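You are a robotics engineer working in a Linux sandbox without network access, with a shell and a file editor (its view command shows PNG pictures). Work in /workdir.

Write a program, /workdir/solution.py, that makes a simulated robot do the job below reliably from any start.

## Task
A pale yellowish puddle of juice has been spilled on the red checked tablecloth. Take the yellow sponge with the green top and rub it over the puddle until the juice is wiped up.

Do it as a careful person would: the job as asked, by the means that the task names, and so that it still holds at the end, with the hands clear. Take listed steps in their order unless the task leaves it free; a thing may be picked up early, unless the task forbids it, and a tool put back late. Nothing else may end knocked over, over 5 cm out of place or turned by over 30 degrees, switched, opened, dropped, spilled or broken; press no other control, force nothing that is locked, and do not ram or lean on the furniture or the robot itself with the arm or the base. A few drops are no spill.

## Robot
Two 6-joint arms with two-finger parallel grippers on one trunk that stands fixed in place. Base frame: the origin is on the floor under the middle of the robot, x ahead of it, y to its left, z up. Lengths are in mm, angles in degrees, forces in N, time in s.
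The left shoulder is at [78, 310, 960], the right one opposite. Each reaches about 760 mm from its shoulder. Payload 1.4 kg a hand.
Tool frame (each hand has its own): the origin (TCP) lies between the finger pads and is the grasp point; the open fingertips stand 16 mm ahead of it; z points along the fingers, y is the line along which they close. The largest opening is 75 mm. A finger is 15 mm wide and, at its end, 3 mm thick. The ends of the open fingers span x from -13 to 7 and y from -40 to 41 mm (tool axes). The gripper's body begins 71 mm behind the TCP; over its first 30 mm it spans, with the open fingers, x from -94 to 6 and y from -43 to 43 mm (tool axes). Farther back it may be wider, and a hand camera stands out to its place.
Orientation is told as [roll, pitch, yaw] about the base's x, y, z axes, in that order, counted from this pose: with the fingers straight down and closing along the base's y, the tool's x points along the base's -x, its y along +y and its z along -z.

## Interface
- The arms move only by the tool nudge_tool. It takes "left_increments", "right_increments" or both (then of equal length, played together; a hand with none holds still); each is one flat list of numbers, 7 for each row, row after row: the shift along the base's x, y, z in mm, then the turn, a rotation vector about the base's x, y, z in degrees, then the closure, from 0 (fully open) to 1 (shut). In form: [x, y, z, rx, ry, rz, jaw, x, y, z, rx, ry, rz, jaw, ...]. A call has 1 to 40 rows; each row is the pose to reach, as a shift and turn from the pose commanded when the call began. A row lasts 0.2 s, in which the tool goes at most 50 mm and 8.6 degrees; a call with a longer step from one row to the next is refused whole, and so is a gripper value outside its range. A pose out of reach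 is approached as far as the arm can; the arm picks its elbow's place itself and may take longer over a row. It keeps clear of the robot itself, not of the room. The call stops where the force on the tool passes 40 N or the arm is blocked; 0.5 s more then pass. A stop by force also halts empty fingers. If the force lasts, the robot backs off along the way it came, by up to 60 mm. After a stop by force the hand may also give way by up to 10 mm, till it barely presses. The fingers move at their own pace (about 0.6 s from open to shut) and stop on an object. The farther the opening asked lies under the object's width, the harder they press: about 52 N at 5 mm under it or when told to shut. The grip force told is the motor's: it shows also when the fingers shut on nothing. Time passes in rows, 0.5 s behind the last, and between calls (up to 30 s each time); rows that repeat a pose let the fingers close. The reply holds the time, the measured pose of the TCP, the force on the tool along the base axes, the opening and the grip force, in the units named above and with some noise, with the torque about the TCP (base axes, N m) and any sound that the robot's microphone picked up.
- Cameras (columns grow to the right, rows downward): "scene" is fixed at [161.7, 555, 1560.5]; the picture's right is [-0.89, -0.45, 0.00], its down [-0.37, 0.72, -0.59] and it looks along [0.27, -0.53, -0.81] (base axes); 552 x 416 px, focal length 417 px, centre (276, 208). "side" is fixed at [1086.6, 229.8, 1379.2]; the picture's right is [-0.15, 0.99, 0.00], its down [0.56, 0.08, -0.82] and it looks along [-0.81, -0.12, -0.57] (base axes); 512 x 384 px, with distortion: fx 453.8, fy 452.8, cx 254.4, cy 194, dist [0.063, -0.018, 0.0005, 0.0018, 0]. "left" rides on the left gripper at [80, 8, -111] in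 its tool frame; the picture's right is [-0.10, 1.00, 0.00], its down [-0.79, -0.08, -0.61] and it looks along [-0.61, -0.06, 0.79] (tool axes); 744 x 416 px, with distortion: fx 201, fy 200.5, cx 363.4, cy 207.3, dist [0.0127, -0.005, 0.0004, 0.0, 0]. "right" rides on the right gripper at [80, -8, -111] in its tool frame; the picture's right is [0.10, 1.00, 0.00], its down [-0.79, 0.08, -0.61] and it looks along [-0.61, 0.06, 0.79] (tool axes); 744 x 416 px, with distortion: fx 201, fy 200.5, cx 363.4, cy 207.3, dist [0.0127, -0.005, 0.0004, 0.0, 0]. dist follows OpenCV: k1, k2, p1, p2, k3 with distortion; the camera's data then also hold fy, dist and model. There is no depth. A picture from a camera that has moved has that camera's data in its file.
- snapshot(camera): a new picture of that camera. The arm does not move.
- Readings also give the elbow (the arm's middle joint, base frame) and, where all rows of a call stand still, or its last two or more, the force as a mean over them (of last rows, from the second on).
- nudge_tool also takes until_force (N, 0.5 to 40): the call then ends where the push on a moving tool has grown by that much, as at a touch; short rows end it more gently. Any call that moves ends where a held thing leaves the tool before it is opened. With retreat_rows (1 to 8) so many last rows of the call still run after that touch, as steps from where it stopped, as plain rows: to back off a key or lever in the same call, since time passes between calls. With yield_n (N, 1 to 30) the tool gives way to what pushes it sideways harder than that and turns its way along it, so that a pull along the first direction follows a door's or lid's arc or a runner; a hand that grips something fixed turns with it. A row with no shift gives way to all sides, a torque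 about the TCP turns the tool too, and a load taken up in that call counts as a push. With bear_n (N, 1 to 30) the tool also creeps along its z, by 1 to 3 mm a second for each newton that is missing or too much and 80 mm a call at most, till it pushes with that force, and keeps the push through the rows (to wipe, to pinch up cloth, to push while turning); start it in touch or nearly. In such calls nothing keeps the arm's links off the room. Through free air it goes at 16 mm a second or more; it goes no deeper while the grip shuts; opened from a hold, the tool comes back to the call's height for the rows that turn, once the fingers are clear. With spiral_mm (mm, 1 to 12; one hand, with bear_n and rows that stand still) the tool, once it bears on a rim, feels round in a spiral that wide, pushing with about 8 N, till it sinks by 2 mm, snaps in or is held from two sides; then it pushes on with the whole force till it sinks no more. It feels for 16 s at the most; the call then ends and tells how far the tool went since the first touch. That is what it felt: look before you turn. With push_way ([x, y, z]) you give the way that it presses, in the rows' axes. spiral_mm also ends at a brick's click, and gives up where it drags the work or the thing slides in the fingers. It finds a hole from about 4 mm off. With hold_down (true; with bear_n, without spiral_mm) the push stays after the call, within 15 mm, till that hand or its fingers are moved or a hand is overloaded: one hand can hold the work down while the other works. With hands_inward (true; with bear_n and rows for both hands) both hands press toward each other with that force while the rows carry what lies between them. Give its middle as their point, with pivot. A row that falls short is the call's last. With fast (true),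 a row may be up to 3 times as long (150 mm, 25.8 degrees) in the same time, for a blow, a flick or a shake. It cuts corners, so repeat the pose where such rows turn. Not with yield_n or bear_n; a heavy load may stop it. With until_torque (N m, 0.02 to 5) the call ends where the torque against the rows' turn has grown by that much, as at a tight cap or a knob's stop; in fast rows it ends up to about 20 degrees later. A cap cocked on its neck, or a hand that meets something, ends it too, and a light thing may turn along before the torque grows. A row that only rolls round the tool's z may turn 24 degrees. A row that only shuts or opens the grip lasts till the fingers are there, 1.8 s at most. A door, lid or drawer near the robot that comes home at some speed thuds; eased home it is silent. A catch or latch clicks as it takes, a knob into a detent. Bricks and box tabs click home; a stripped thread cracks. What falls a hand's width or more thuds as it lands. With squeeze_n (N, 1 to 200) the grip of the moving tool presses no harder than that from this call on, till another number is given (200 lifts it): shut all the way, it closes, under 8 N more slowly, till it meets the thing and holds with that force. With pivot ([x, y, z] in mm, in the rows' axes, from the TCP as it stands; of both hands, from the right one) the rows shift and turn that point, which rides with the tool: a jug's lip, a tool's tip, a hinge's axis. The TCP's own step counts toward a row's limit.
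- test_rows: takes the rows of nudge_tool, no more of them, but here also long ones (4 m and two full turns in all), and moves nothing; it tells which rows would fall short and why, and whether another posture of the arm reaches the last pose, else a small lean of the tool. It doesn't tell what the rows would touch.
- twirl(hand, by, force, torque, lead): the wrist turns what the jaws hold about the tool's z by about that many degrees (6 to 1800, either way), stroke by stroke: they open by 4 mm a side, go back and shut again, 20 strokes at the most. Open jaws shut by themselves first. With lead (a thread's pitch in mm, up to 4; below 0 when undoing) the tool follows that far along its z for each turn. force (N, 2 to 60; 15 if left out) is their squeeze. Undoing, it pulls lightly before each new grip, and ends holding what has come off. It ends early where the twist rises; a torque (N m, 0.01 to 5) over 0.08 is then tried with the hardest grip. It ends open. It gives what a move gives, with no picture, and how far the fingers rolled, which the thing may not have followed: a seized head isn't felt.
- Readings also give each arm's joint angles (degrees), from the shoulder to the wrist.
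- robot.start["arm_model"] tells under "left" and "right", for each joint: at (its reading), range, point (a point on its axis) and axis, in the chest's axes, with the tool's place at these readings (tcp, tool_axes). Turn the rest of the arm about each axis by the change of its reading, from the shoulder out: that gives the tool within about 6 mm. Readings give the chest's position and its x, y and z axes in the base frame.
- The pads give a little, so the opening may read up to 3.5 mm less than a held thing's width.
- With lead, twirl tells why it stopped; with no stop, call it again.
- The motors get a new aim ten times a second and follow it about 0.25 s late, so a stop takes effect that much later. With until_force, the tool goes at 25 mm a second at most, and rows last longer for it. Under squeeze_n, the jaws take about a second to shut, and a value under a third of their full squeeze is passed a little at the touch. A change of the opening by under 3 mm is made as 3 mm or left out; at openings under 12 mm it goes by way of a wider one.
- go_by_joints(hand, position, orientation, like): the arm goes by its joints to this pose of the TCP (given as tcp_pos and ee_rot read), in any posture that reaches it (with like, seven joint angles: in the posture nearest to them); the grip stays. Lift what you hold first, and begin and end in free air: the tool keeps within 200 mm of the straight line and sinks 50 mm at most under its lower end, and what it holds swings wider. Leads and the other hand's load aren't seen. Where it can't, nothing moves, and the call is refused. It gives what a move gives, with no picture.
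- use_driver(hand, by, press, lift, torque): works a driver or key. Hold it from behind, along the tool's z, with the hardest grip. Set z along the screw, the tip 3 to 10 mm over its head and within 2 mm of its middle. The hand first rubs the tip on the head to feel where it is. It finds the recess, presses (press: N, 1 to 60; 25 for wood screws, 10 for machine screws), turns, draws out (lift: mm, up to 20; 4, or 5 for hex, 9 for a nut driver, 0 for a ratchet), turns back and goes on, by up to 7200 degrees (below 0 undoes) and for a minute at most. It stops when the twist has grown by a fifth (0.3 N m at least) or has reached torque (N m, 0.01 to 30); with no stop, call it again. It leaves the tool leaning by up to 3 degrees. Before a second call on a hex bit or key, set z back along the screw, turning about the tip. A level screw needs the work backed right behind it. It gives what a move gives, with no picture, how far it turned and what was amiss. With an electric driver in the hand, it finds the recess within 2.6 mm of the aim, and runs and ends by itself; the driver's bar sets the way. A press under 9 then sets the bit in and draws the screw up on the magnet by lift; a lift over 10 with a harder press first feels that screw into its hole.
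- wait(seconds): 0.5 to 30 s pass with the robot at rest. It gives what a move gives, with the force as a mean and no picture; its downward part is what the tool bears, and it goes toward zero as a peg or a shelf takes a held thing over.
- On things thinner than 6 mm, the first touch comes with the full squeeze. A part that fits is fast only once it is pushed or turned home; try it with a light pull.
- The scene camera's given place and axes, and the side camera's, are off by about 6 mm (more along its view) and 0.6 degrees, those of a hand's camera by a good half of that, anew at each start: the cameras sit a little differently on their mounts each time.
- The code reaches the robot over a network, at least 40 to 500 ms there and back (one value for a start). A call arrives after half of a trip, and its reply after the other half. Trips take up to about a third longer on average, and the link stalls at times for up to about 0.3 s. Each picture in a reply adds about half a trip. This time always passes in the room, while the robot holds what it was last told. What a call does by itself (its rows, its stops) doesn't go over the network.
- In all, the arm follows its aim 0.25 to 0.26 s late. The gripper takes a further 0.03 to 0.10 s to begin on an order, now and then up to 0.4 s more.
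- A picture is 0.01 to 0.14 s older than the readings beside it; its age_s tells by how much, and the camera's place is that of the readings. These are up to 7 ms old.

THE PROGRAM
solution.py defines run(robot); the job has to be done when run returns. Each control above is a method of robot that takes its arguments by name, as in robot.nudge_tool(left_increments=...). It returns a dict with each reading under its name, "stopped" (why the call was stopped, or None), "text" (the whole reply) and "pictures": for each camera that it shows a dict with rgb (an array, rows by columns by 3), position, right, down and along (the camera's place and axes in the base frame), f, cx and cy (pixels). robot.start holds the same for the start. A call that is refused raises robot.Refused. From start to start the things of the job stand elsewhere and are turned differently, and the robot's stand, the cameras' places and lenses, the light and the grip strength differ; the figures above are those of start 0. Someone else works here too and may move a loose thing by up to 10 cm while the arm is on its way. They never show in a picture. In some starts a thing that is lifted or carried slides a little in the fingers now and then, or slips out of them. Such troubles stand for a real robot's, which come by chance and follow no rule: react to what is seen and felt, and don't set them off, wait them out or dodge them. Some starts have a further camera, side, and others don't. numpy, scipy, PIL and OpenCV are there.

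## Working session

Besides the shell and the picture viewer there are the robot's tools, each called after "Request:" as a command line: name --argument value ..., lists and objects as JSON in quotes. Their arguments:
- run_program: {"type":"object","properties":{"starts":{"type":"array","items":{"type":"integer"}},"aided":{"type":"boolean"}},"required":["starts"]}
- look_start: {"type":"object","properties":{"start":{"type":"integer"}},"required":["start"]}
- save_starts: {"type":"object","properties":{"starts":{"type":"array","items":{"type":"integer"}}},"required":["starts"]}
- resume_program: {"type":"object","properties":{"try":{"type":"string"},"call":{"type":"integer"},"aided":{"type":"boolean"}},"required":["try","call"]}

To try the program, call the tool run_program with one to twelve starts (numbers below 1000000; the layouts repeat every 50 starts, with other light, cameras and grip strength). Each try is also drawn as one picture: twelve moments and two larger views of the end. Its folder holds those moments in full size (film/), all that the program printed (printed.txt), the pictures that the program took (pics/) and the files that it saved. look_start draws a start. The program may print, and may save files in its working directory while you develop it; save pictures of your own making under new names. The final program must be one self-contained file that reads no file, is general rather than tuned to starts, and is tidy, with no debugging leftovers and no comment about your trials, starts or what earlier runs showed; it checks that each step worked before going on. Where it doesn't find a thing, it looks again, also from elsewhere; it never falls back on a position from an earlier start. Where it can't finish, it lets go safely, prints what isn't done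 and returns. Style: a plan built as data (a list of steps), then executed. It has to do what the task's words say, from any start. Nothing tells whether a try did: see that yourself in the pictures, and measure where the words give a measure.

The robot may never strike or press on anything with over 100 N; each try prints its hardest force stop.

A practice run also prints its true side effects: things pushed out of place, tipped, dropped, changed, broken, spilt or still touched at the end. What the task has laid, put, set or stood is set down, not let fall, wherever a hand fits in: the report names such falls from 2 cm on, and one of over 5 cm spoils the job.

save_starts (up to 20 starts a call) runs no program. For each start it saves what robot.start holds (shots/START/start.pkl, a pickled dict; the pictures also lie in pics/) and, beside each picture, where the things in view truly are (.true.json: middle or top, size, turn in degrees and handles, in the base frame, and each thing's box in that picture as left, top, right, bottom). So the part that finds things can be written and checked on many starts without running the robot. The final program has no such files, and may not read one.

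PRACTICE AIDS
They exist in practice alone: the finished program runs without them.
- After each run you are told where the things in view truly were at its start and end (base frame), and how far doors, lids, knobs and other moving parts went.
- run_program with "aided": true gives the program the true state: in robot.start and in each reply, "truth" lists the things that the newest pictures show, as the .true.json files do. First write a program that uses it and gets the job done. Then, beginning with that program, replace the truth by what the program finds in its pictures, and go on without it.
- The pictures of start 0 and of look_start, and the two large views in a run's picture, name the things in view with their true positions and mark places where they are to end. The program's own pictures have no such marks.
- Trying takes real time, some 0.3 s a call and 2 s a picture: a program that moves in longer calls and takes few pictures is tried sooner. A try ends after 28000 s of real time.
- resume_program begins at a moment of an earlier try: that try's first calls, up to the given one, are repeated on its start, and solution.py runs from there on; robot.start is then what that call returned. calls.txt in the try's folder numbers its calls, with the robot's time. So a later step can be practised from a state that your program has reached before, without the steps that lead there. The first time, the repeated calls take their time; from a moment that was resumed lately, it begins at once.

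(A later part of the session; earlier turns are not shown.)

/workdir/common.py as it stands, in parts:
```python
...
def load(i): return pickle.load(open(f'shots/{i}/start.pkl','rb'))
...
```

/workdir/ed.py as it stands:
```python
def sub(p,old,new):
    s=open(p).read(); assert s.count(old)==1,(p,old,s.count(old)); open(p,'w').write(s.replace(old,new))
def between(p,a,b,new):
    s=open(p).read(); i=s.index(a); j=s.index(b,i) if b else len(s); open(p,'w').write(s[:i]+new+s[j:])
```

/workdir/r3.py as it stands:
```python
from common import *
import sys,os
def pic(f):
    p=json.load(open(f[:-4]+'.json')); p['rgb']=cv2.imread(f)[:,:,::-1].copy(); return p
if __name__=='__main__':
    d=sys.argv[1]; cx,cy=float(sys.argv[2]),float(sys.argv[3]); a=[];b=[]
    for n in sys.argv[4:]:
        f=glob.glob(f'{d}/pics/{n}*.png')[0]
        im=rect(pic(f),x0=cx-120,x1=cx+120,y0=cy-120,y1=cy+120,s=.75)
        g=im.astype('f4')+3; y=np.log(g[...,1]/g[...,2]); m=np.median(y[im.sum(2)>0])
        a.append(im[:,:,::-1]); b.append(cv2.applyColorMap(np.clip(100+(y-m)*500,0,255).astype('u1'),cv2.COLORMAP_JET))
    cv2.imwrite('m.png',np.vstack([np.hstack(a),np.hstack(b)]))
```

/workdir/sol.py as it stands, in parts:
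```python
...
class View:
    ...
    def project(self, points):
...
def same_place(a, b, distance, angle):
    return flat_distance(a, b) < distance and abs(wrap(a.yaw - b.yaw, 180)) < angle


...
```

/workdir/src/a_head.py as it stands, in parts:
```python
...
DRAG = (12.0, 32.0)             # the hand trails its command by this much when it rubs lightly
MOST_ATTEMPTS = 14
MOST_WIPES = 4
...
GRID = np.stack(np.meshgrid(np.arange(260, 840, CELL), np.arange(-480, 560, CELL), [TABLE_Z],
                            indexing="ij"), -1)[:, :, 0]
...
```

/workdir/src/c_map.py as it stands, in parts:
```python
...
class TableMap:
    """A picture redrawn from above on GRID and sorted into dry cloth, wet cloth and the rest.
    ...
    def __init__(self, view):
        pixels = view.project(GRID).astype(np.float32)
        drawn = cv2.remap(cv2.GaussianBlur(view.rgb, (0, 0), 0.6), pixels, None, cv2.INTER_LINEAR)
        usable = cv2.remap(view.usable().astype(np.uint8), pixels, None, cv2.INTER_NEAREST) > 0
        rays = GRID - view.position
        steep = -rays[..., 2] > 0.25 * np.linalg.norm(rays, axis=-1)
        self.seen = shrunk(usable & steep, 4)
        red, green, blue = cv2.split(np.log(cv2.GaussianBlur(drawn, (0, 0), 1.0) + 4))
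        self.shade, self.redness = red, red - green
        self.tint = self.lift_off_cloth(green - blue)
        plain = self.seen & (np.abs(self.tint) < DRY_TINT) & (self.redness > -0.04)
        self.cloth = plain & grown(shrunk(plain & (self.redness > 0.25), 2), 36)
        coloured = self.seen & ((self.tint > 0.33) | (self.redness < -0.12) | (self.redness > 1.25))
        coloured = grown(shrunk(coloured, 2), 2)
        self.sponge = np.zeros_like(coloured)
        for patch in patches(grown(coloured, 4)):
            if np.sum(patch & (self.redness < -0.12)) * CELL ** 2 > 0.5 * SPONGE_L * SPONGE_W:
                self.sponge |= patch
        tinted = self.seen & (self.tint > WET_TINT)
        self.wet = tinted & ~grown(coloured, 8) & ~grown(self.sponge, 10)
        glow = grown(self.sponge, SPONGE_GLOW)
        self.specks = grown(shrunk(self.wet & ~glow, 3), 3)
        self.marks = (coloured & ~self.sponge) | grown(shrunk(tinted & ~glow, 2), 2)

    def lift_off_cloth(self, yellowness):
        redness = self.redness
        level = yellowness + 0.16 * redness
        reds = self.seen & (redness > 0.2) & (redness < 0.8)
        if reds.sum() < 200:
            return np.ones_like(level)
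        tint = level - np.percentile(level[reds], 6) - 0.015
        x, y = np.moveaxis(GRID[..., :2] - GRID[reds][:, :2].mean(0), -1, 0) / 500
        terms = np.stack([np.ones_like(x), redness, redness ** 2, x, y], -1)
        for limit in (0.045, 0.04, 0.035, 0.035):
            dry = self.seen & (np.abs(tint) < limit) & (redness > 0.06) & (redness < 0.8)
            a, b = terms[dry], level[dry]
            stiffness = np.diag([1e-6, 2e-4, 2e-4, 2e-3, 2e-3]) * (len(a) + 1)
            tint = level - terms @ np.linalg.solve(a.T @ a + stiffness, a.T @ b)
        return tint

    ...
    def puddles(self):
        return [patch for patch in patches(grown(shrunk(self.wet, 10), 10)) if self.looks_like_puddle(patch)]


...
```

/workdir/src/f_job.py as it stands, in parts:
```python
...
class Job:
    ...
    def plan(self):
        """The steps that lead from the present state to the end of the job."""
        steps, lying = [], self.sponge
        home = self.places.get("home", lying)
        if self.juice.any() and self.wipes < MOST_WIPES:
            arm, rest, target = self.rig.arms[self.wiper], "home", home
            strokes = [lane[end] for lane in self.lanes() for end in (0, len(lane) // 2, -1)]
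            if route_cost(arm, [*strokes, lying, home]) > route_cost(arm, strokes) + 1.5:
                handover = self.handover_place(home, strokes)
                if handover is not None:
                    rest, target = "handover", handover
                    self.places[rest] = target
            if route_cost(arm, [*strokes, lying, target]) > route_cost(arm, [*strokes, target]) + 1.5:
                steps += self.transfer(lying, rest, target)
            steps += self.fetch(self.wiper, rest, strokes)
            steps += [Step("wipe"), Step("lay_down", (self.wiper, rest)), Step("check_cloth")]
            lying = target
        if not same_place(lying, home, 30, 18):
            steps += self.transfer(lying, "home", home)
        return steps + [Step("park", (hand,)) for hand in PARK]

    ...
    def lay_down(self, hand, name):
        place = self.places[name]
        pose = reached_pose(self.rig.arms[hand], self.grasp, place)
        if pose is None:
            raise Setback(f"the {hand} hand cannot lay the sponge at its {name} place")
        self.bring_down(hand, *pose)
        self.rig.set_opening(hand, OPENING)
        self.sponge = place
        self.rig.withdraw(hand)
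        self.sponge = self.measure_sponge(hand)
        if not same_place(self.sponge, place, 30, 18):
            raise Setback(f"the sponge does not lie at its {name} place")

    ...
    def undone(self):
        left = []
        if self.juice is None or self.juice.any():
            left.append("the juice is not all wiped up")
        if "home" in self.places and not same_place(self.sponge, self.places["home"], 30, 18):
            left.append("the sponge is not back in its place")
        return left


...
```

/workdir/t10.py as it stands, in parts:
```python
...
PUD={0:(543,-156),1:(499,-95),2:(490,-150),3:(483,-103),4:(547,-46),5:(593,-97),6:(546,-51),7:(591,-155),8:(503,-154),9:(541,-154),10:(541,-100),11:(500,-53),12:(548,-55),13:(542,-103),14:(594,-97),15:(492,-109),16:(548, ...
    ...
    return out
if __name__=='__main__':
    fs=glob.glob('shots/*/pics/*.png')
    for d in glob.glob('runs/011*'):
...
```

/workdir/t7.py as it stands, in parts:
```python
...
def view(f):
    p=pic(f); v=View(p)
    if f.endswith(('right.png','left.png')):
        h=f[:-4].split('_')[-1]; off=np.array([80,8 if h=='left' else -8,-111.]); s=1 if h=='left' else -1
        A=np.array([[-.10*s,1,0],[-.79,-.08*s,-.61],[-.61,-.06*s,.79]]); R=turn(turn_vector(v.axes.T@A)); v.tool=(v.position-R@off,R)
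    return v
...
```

Request:
run_program --starts '[1,22,9,13,19,18,21,25]'

```text
start 1: the program ran to its end; ended at 183 s after 111 calls; force stops 0; side effects: none; picture: runs/016_start1/film.png
truly, at the start (base frame, mm): sponge middle [409.0, 221.0, 776.0]; ginger slice middle [649.0, 219.0, 768.0], turned -20.0 degrees; ginger slice middle [654.0, 248.0, 773.0], turned -170.0 degrees; ginger slice middle [652.0, 248.0, 768.0], turned -90.0 degrees; turmeric slice middle [652.0, 120.0, 768.0], turned 120.0 degrees; white saucer middle [665.0, 230.0, 769.0], turned -90.0 degrees; turmeric slice middle [647.0, 86.0, 767.0], turned 50.0 degrees; candle middle [640.0, 365.0, 782.0], turned -90.0 degrees; ginger slice middle [677.0, 209.0, 767.0], turned 50.0 degrees; turmeric slice middle [669.0, 103.0, 773.0], turned -170.0 degrees; ginger slice middle [683.0, 240.0, 768.0], turned 120.0 degrees; blue saucer middle [665.0, 95.0, 769.0], turned -90.0 degrees; turmeric slice middle [667.0, 100.0, 768.0], turned -90.0 degrees; turmeric slice middle [676.0, 78.0, 769.0], turned -20.0 degrees; chilli middle [658.0, -34.0, 763.0], turned -93.0 degrees; chilli middle [659.0, -73.0, 763.0], turned -95.0 degrees
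truly, at the end (base frame, mm): sponge middle [407.0, 221.0, 776.0]; white lid middle [655.0, -385.0, 875.0], turned -90.0 degrees; empty jar middle [655.0, -385.0, 819.0], turned -90.0 degrees; turmeric root middle [648.0, -281.0, 768.0], turned -90.0 degrees; candle middle [640.0, 365.0, 782.0], turned -90.0 degrees; measuring jug middle [705.0, -500.0, 818.0], turned -30.0 degrees; turmeric root middle [660.0, -234.0, 768.0], turned -90.0 degrees; lemon wedge middle [671.0, 582.0, 770.0], turned -85.0 degrees
MODE noside
Done: the juice is wiped up and the sponge is put back

start 22: the program ran to its end; ended at 99 s after 65 calls; force stops 0; side effects: sponge was laid on the spill, not wiped over it; picture: runs/016_start22/film.png
truly, at the start (base frame, mm): sponge middle [445.0, 164.0, 776.0]; chilli middle [708.0, -135.0, 763.0], turned -89.0 degrees; chilli middle [709.0, -101.0, 764.0], turned -90.0 degrees; chilli middle [709.0, -73.0, 763.0], turned -95.0 degrees; chilli middle [708.0, -34.0, 763.0], turned -93.0 degrees; chilli middle [709.0, -3.0, 764.0], turned -90.0 degrees; turmeric root middle [710.0, -234.0, 768.0], turned -90.0 degrees
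truly, at the end (base frame, mm): sponge middle [445.0, 164.0, 776.0]; white lid middle [705.0, -385.0, 875.0], turned -90.0 degrees; empty jar middle [705.0, -385.0, 819.0], turned -90.0 degrees
MODE blind
Setback: the sponge lies out of the right hand's reach
Setback: the sponge lies out of the right hand's reach
Setback: the sponge lies out of the right hand's reach
Setback: the sponge lies out of the right hand's reach
Setback: the sponge lies out of the right hand's reach
Setback: the sponge lies out of the right hand's reach
Setback: the sponge lies out of the right hand's reach
Setback: the sponge lies out of the right hand's reach
Setback: the sponge lies out of the right hand's reach
Setback: the sponge lies out of the right hand's reach
Setback: the sponge lies out of the right hand's reach
Setback: the sponge lies out of the right hand's reach
Setback: the sponge lies out of the right hand's reach
Setback: the sponge lies out of the right hand's reach
Not done: the juice is not all wiped up

start 9: the program ran to its end; ended at 246 s after 128 calls; force stops 0; side effects: none; picture: runs/016_start9/film.png
truly, at the start (base frame, mm): sponge middle [544.0, 246.0, 776.0]; chilli middle [708.0, -185.0, 763.0], turned -89.0 degrees; chilli middle [709.0, -151.0, 764.0], turned -90.0 degrees; chilli middle [709.0, -123.0, 763.0], turned -95.0 degrees; chilli middle [708.0, -84.0, 763.0], turned -93.0 degrees; chilli middle [709.0, -53.0, 764.0], turned -90.0 degrees; turmeric root middle [709.0, -284.0, 768.0], turned -90.0 degrees; turmeric root middle [698.0, -331.0, 768.0], turned -90.0 degrees; turmeric slice middle [697.0, 36.0, 767.0], turned 50.0 degrees; blue saucer middle [715.0, 45.0, 769.0], turned -90.0 degrees; turmeric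 slice middle [726.0, 28.0, 769.0], turned -20.0 degrees; turmeric slice middle [702.0, 70.0, 768.0], turned 120.0 degrees; turmeric slice middle [719.0, 53.0, 773.0], turned -170.0 degrees; turmeric slice middle [718.0, 50.0, 768.0], turned -90.0 degrees; lemon wedge middle [721.0, 531.0, 770.0], turned -85.0 degrees; white lid middle [705.0, -435.0, 875.0], turned -90.0 degrees
truly, at the end (base frame, mm): sponge middle [545.0, 247.0, 776.0]; white lid middle [705.0, -435.0, 875.0], turned -90.0 degrees; empty jar middle [705.0, -435.0, 819.0], turned -90.0 degrees; turmeric root middle [698.0, -331.0, 768.0], turned -90.0 degrees
MODE carry
INJECT drop
Setback: the sponge does not sit in the left hand
Done: the juice is wiped up and the sponge is put back

start 13: the program ran to its end; ended at 179 s after 113 calls; force stops 0; side effects: none; picture: runs/016_start13/film.png
truly, at the start (base frame, mm): sponge middle [483.0, 146.0, 776.0]; ginger slice middle [699.0, 219.0, 768.0], turned -20.0 degrees; ginger slice middle [704.0, 247.0, 773.0], turned -170.0 degrees; ginger slice middle [702.0, 248.0, 768.0], turned -90.0 degrees; turmeric slice middle [702.0, 120.0, 768.0], turned 120.0 degrees; turmeric slice middle [697.0, 86.0, 767.0], turned 50.0 degrees; white saucer middle [715.0, 230.0, 769.0], turned -90.0 degrees; turmeric slice middle [719.0, 103.0, 773.0], turned -170.0 degrees; candle middle [690.0, 365.0, 782.0], turned -90.0 degrees; blue saucer middle [715.0, 95.0, 769.0], turned -90.0 degrees; ginger slice middle [727.0, 209.0, 767.0], turned 50.0 degrees; turmeric slice middle [718.0, 100.0, 768.0], turned -90.0 degrees; ginger slice middle [733.0, 240.0, 768.0], turned 120.0 degrees; turmeric slice middle [726.0,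 78.0, 769.0], turned -20.0 degrees; chilli middle [709.0, -3.0, 764.0], turned -90.0 degrees; chilli middle [708.0, -135.0, 763.0], turned -89.0 degrees
truly, at the end (base frame, mm): sponge middle [478.0, 149.0, 776.0]; white lid middle [705.0, -385.0, 875.0], turned -90.0 degrees; empty jar middle [705.0, -385.0, 819.0], turned -90.0 degrees
MODE wipe
INJECT drop
Done: the juice is wiped up and the sponge is put back

start 19: the program ran to its end; ended at 111 s after 70 calls; force stops 0; side effects: none; picture: runs/016_start19/film.png
truly, at the start (base frame, mm): sponge middle [457.0, 66.0, 776.0]; candle middle [640.0, 365.0, 782.0], turned -90.0 degrees; lemon wedge middle [671.0, 581.0, 770.0], turned -85.0 degrees; lemon wedge middle [672.0, 627.0, 770.0], turned -98.0 degrees; steel plate middle [690.0, 605.0, 770.0], turned -90.0 degrees; lemon wedge middle [702.0, 581.0, 771.0], turned -88.0 degrees; lemon wedge middle [703.0, 630.0, 771.0], turned -91.0 degrees; chilli middle [658.0, -135.0, 763.0], turned -89.0 degrees; white lid middle [655.0, -385.0, 875.0], turned -90.0 degrees; lemon wedge middle [732.0, 581.0, 770.0], turned -100.0 degrees; turmeric root middle [659.0, -234.0, 768.0], turned -90.0 degrees; chilli middle [659.0, -101.0, 764.0], turned -90.0 degrees; turmeric root middle [648.0, -281.0, 768.0], turned -90.0 degrees; lemon wedge middle [731.0, 630.0, 770.0], turned -83.0 degrees
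truly, at the end (base frame, mm): sponge middle [457.0, 65.0, 776.0]; white lid middle [655.0, -385.0, 875.0], turned -90.0 degrees; empty jar middle [655.0, -385.0, 819.0], turned -90.0 degrees; turmeric root middle [648.0, -281.0, 768.0], turned -90.0 degrees; turmeric root middle [659.0, -234.0, 768.0], turned -90.0 degrees; candle middle [640.0, 365.0, 782.0], turned -90.0 degrees; measuring jug middle [705.0, -500.0, 818.0], turned -30.0 degrees; lemon wedge middle [671.0, 581.0, 770.0], turned -85.0 degrees
MODE stale
Setback: the right hand does not see the sponge
Done: the juice is wiped up and the sponge is put back

start 18: the program ran to its end; ended at 175 s after 114 calls; force stops 0; side effects: none; picture: runs/016_start18/film.png
truly, at the start (base frame, mm): sponge middle [501.0, 273.0, 776.0]
truly, at the end (base frame, mm): sponge middle [500.0, 272.0, 776.0]; empty jar middle [705.0, -385.0, 819.0], turned -90.0 degrees
MODE back
INJECT drop
Done: the juice is wiped up and the sponge is put back

start 21: the program ran to its end; ended at 205 s after 136 calls; force stops 0; side effects: none; picture: runs/016_start21/film.png
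truly, at the start (base frame, mm): sponge middle [461.0, 384.0, 776.0]
truly, at the end (base frame, mm): sponge middle [458.0, 382.0, 776.0]; white lid middle [705.0, -335.0, 875.0], turned -90.0 degrees; empty jar middle [705.0, -335.0, 819.0], turned -90.0 degrees
MODE carry
INJECT drop
Setback: the sponge does not sit in the left hand
Setback: the sponge does not lie at its handover place
Done: the juice is wiped up and the sponge is put back

start 25: the program ran to its end; ended at 179 s after 113 calls; force stops 0; side effects: none; picture: runs/016_start25/film.png
truly, at the start (base frame, mm): sponge middle [635.0, 302.0, 776.0]
truly, at the end (base frame, mm): sponge middle [633.0, 304.0, 776.0]
MODE wipe
INJECT drop
Done: the juice is wiped up and the sponge is put back
```

```bash
cd /workdir && head -16 runs/016_start22/trace.txt | cut -c1-200; grep -B14 -A3 'lay_down .* EXC' runs/016_start21/trace.txt | grep -v stroke| cut -c1-170; python3 - <<'E'
from t7 import *
D=pickle.load(open('runs/016_start22/find_puddle0.pkl','rb')); M={k:np.unpackbits(v)[:GRID[...,0].size].reshape(GRID.shape[:2])>0 for k,v in D.items()}
im=np.zeros((*GRID.shape[:2],3),'u1'); im[M['bare']]=90; im[M['juice']]=(0,120,120); im[M['puddle']]=(0,220,220); im[M['things']]=(0,0,255)
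fs=sorted(glob.glob('runs/016_start21/pics/*left.png')); print([f[-12:-9] for f in fs])
t=[cv2.resize(cv2.imread(f)[30:330,150:600],(435,290)) for f in fs[10:13]]
cv2.imwrite('m.png',np.hstack([im[::-1,::-1]]+t))
E
```

```text
[0.0] withdraw left ->  @[252.8, 474.1, 979.6] [0.2, -0.4, 0.2] F[0.9, 0.6, 1.2] g74.9/0.1 
[1.3] move left [270.0, 520.0, 960.0] .. ->  @[268.0, 517.3, 961.3] [-0.1, 0.1, 0.3] F[-3.4, -4.0, -2.7] g74.9/0.1 
[1.3] withdraw right ->  @[314.9, -109.3, 949.6] [0.9, -0.3, 0.1] F[0.0, -0.1, -1.0] g74.9/0.0 
[3.8] move right [300.0, -400.0, 960.0] .. ->  @[300.4, -401.4, 959.3] [0.0, -0.3, 0.0] F[-3.9, 2.2, -1.4] g74.9/0.1 
[6.6] move left [370.0, 330.0, 930.0] .. ->  @[372.5, 332.9, 927.5] [0.0, -19.7, -0.4] F[4.2, 0.9, 1.0] g74.9/0.0 
[6.6] withdraw left ->  @[372.5, 332.9, 927.5] [0.0, -19.7, -0.4] F[4.2, 0.9, 1.0] g74.9/0.0 
[9.3] move left [270.0, 520.0, 960.0] .. ->  @[269.2, 520.0, 961.8] [-0.1, -1.0, 0.4] F[-3.2, -2.5, -3.5] g74.9/0.1 
[13.4] move right [470.6, -58.8, 865.0] .. ->  @[467.1, -57.3, 868.1] [0.4, -19.7, 30.3] F[-6.0, -3.8, -1.1] g74.9/0.1 
[13.4] withdraw right ->  @[467.1, -57.3, 868.1] [0.4, -19.7, 30.3] F[-6.0, -3.8, -1.1] g74.9/0.1 
[16.9] move right [300.0, -400.0, 960.0] .. ->  @[302.3, -398.7, 953.8] [0.4, 0.4, 0.4] F[0.1, 0.8, -1.5] g74.9/0.1 
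[16.9] find_puddle -> (17376, [543.0, -78.0, 760.0])  
[19.8] move left [370.0, 330.0, 930.0] .. ->  @[371.0, 330.1, 928.3] [-0.1, -19.1, -0.5] F[3.8, 1.7, 2.4] g74.9/0.0 
[19.8] withdraw left ->  @[371.0, 330.1, 928.3] [-0.1, -19.1, -0.5] F[3.8, 1.7, 2.4] g74.9/0.0 
[22.8] move left [270.0, 520.0, 960.0] .. ->  @[268.6, 515.1, 959.8] [0.0, -1.0, 0.6] F[-3.2, -3.5, -3.1] g74.9/0.1 
[22.8] find_sponge -> P(433,170,792.0,-25)  
[22.8] handover_place P(433,170,792.0,-25) [P(524,-56,792.0,12)] ->   
[22.0] approach left [457.4, 386.5, 843.4] .. ->  @[461.7, 387.4, 847.0] [-0.3, -10.5, 47.9] F[0.2, 0.2, 2.9] g75.0/0.0 
[22.0] measure_sponge left -> P(456,387,795.7,48)  
[24.4] approach left [455.3, 385.9, 831.7] .. ->  @[456.1, 386.7, 832.3] [0.0, -9.9, 48.0] F[-0.3, 1.1, 1.5] g75.0/0.2 
[24.4] measure_sponge left -> P(456,385,795.2,48)  
[27.9] lower_to left 789.2 ->  @[456.5, 386.2, 788.3] [0.0, -9.8, 48.0] F[-0.4, 0.6, 0.7] g75.0/0.0 
   TEXT ['stopped in row 1 (left hand): the held thing left the tool; the commanded pose is now the measured one'] 35.9 9.1
[30.3] set_opening left 36.0 ->  @[456.8, 386.3, 789.0] [-0.1, -9.9, 48.0] F[1.1, 0.5, 1.4] g35.9/9.8 
[30.3] check_hold left ->  @[456.8, 386.3, 789.0] [-0.1, -9.9, 48.0] F[1.1, 0.5, 1.4] g35.9/9.8 [1.   0.55] Grasp(tilt=10, roll=0, back=0) 
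[31.8] check_hold left ->  @[453.2, 385.4, 825.9] [0.5, -9.1, 47.9] F[0.1, 1.4, -2.7] g35.7/9.0 [1.   0.46] Grasp(tilt=10, roll=0, back=0) 
[31.8] pick_up left handover () ->   
[37.6] move left [529.5, 102.2, 819.2] .. ->  @[534.2, 104.6, 830.7] [-0.9, -11.0, 35.1] F[-7.3, 3.9, -1.2] g35.7/0.1 
[37.6] check_hold left -> EXC @[534.2, 104.6, 830.7] [-0.9, -11.0, 35.1] F[-7.3, 3.9, -1.2] g35.7/0.1 [1.   0.46] Grasp(tilt=10, roll=0, back=0) 
[37.6] lay_down left handover -> EXC  
[38.6] set_opening left 75.0 ->  @[534.7, 104.6, 830.7] [-1.0, -11.0, 35.2] F[2.8, -0.3, 1.9] g74.6/0.1 
[39.8] withdraw left ->  @[534.1, 104.5, 860.1] [-1.1, -11.1, 35.1] F[-10.0, 5.1, -0.5] g74.6/0.1 
[43.3] move left [270.0, 520.0, 960.0] .. ->  @[268.9, 516.6, 955.2] [0.8, 0.2, 0.2] F[-5.3, -4.5, -2.9] g74.6/0.1 
--
[57.6] check_hold left ->  @[497.3, 242.7, 789.5] [0.2, -9.8, 41.0] F[-2.3, 0.6, 2.3] g36.6/9.2 [1.   0.58] Grasp(tilt=10, roll=0, back=0) 
[59.0] check_hold left ->  @[491.7, 243.2, 820.9] [1.5, -8.6, 40.8] F[2.0, 1.0, -2.8] g36.4/8.0 [1.   0.47] Grasp(tilt=10, roll=0, back=0) 
[59.0] pick_up left handover () ->   
[61.7] move left [529.5, 102.2, 819.7] .. ->  @[532.7, 101.3, 830.9] [-1.2, -11.0, 35.4] F[-11.6, 6.6, 0.1] g36.4/7.8 
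[61.7] check_hold left ->  @[532.7, 101.3, 830.9] [-1.2, -11.0, 35.4] F[-11.6, 6.6, 0.1] g36.4/7.8 [1.   0.47] Grasp(tilt=10, roll=0, back=0) 
[64.0] approach left [529.5, 102.2, 809.7] .. ->  @[530.6, 103.4, 811.5] [-0.1, -10.3, 34.9] F[2.9, -0.4, 1.6] g36.4/8.5 
[66.1] approach left [529.5, 102.2, 803.7] .. ->  @[530.1, 102.0, 804.4] [0.0, -9.8, 34.9] F[3.5, -0.7, 1.6] g36.4/8.4 
[66.1] check_hold left ->  @[530.1, 102.0, 804.4] [0.0, -9.8, 34.9] F[3.5, -0.7, 1.6] g36.4/8.4 [1.   0.46] Grasp(tilt=10, roll=0, back=0) 
[68.2] lower_to left 793.7 ->  @[531.3, 101.4, 794.0] [-0.1, -9.9, 35.0] F[4.3, -1.7, 2.2] g36.6/8.4 
[69.2] set_opening left 75.0 ->  @[531.0, 101.1, 791.9] [0.0, -10.0, 34.9] F[1.6, -0.8, 1.6] g75.0/0.0 
[73.5] withdraw left ->  @[472.7, 67.5, 856.3] [1.9, -9.5, 34.5] F[-3.5, 2.7, -3.1] g75.0/0.1 
[73.5] measure_sponge left -> P(522,90,797.9,15)  
[73.5] lay_down left handover -> EXC  
[73.5] withdraw left ->  @[472.7, 67.5, 856.3] [1.9, -9.5, 34.5] F[-3.5, 2.7, -3.1] g75.0/0.1 
[77.3] move left [270.0, 520.0, 960.0] .. ->  @[270.1, 514.2, 970.1] [-1.1, -0.1, 0.6] F[-4.6, -5.9, -2.2] g75.0/0.0 
[77.3] let_go ->   
['000', '013', '015', '018', '024', '026', '037', '040', '042', '047', '049', '052', '055', '063', '134', '136', '139', '141', '146', '149', '151', '154', '160']
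```

View /workdir/m.png

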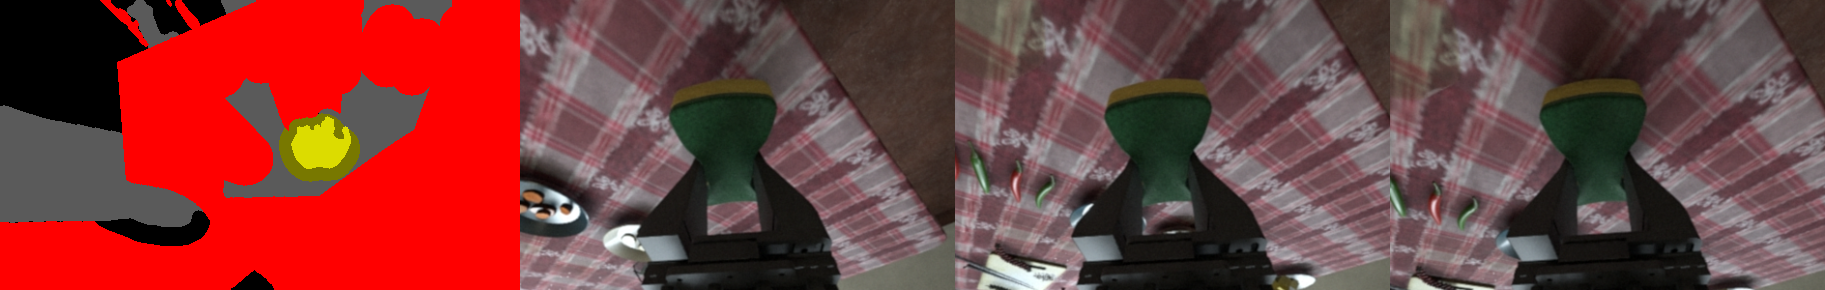

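```bash
cd /workdir && cat > t13.py <<'E'
import glob,re,sys,numpy as np
for d in sorted(sum([glob.glob(f'runs/{a}*') for a in sys.argv[1:]],[])):
    out=[]; op=None; fixed=None; first=None
    for l in open(d+'/trace.txt'):
        m=re.search(r'find_sponge -> P\(([-\d.]+),([-\d.]+),([-\d.]+),([-\d.]+)',l)
        if m and fixed is None: fixed=float(m[4])
        m=re.search(r'set_opening (\w+) 75.*@\[([-\d.]+), ([-\d.]+), ([-\d.]+)\] \[([-\d.]+), ([-\d.]+), ([-\d.]+)',l)
        if m: op=[float(x) for x in m.groups()[1:]]; h=m[1][0]
        if 'let_go' in l: op=None
        m=re.search(r'measure_sponge \w+ -> P\(([-\d.]+),([-\d.]+),([-\d.]+),([-\d.]+)',l)
        if m and first is None: first=float(m[4]); out.append(f'd{(first-fixed+90)%180-90:+.0f}')
        if m and op:
            p=[float(x) for x in m.groups()]; a=np.radians(op[5]); dx,dy=p[0]-op[0],p[1]-op[1]
            out.append(f'{h}({dx*np.cos(a)+dy*np.sin(a):.0f},{-dx*np.sin(a)+dy*np.cos(a):.0f},{(p[3]-op[5]+90)%180-90:.0f}°)'); op=None
    print(d[5:].replace('_start','/'),*out,end=' | ')
E
python3 t13.py 014 015 016
```

```text
014/12 d-1 l(-0,-2,-6°) r(1,6,6°) l(4,-0,-0°) | 014/23 d+2 l(1,2,-1°) r(18,1,1°) l(2,2,2°) | 014/24 d+0 l(8,-1,-6°) r(10,-1,1°) l(4,-1,-6°) | 014/26 d+0 r(-1,-1,-2°) | 014/28 d+2 l(5,2,1°) r(8,3,1°) l(6,3,-0°) | 014/4 d+3 r(7,8,7°) | 014/5 d+2 l(1,0,1°) r(-3,1,17°) | 014/6 d-1 r(8,-0,-0°) | 015/51 d+2 l(0,3,0°) r(-0,-1,7°) l(-3,3,7°) | 015/52 d+0 l(1,-0,0°) r(-3,3,10°) l(1,0,0°) | 015/53 d-1 r(3,0,4°) | 015/58 d+1 r(1,2,5°) | 015/59 d-1 l(4,1,-1°) r(-12,3,16°) l(-1,-1,1°) | 015/60 d-1 l(2,-2,-1°) r(2,-0,5°) l(4,-2,-1°) | 015/61 d+3 l(7,3,0°) r(7,1,3°) l(-6,4,14°) | 015/63 d+1 l(3,1,0°) r(9,-1,6°) l(-2,2,1°) | 015/65 d+0 r(-4,0,9°) | 015/66 d-2 r(0,-1,9°) | 015/67 d-1 l(2,-3,-1°)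 r(6,4,0°) l(1,-3,-0°) | 015/68 d+2 l(3,1,0°) r(4,1,5°) l(1,2,0°) | 016/1 d+1 l(2,3,-1°) r(-0,1,4°) l(0,2,2°) | 016/13 d+1 l(3,2,-0°) r(8,-3,-2°) l(0,4,2°) | 016/18 d+2 l(6,1,0°) r(4,4,5°) l(4,1,0°) | 016/19 d+1 r(4,0,1°) | 016/21 d-6 l(-14,-4,-20°) r(7,4,3°) l(-1,-8,-7°) | 016/22 | 016/25 d-1 l(3,-2,-4°) r(11,2,-0°) l(6,-0,-1°) | 016/9 d-1 l(6,3,0°) r(-4,5,10°) l(-0,3,0°) | 
```

```bash
cd /workdir && python3 - <<'E'
from ed import *
sub('src/c_map.py','''        self.tint = self.lift_off_cloth(green - blue)
''','''        reds = self.seen & (self.redness > 0.2) & (self.redness < 0.8)
        if reds.sum() > 200:
            self.tint = self.lift_off_cloth(green - blue, reds)
        else:
            self.tint, self.seen = np.zeros_like(red), np.zeros_like(reds)
''')
sub('src/c_map.py','''    def lift_off_cloth(self, yellowness):
        redness = self.redness
        level = yellowness + 0.16 * redness
        reds = self.seen & (redness > 0.2) & (redness < 0.8)
        if reds.sum() < 200:
            return np.ones_like(level)
''','''    def lift_off_cloth(self, yellowness, reds):
        """How much yellower each cell is than dry cloth, whose colour is fitted from its red checks on."""
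        redness = self.redness
        level = yellowness + 0.16 * redness
''')
s=open('src/f_job.py').read()
s=s.replace('same_place(lying, home, 30, 18)','same_place(lying, home, *IN_PLACE)').replace('same_place(self.sponge, place, 30, 18)','same_place(self.sponge, place, *IN_PLACE)').replace('self.places["home"], 30, 18)','self.places["home"], *IN_PLACE)')
open('src/f_job.py','w').write(s)
sub('src/a_head.py','''MOST_ATTEMPTS''','''IN_PLACE = (30.0, 20.0)         # a sponge that is off by less distance and angle lies in its place
MOST_ATTEMPTS''')
E
./build.sh; cat > t14.py <<'E'
# change between first parked and last fixed pictures, beyond the puddle
from t7 import *
import multiprocessing as mp
from t10 import PUD
def row(d):
    fs=glob.glob(d+'/pics/*.png'); num=lambda f:int(f.split('/')[-1].split('_')[0]); fs.sort(key=num)
    c=PUD.get(int(d.split('start')[1])%50) or centre2(d); best=None
    xs=np.arange(c[0]+240,c[0]+60,-2.); ys=np.arange(c[1]+400,c[1]-240,-2.); G=np.stack(np.meshgrid(xs,ys,[764.],indexing='ij'),-1)[:,:,0]
    for cam in('scene','side'):
        fx=[f for f in fs if f.endswith(cam+'.png') and num(f)>0]
        if len(fx)<2: continue
        a,b=[cv2.remap(view(f).rgb,view(f).project(G).astype('f4'),None,1) for f in (fx[0],fx[-1])]
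        sc=((a[...,0]>1.15*a[...,1])[:,130:270]).mean()
        if best is None or sc>best[0]: best=sc,a,b
    _,a,b=best; b=b*a.mean()/max(b.mean(),1); df=np.abs(cv2.GaussianBlur(a-b,(0,0),1.2)).max(2)
    o=(b*1.2).clip(0,255).astype('u1')[:,:,::-1].copy(); o[df>16]=(255,255,0)
    cv2.putText(o,d.split('start')[1],(2,84),0,.6,(255,255,255),2); return np.pad(o,((0,3),(0,4),(0,0)))
def centre2(d):
    f=sorted(glob.glob(d+'/pics/*s[ci]*e.png'))[2:4]; return np.mean([GRID[p].mean(0)[:2] for x in f for p in TableMap(view(x)).puddles()],0)
if __name__=='__main__':
    ds=[d for a in sys.argv[1:] for d in sorted(glob.glob(f'runs/{a}*'),key=lambda d:int(d.split('start')[1]))]
    r=mp.Pool(2).map(row,ds)
    while len(r)%4: r.append(r[0]*0)
    cv2.imwrite('m.png',np.vstack([np.hstack(r[k:k+4]) for k in range(0,len(r),4)]))
E
python3 t14.py 014 015 016
```

```text
(no output)
```

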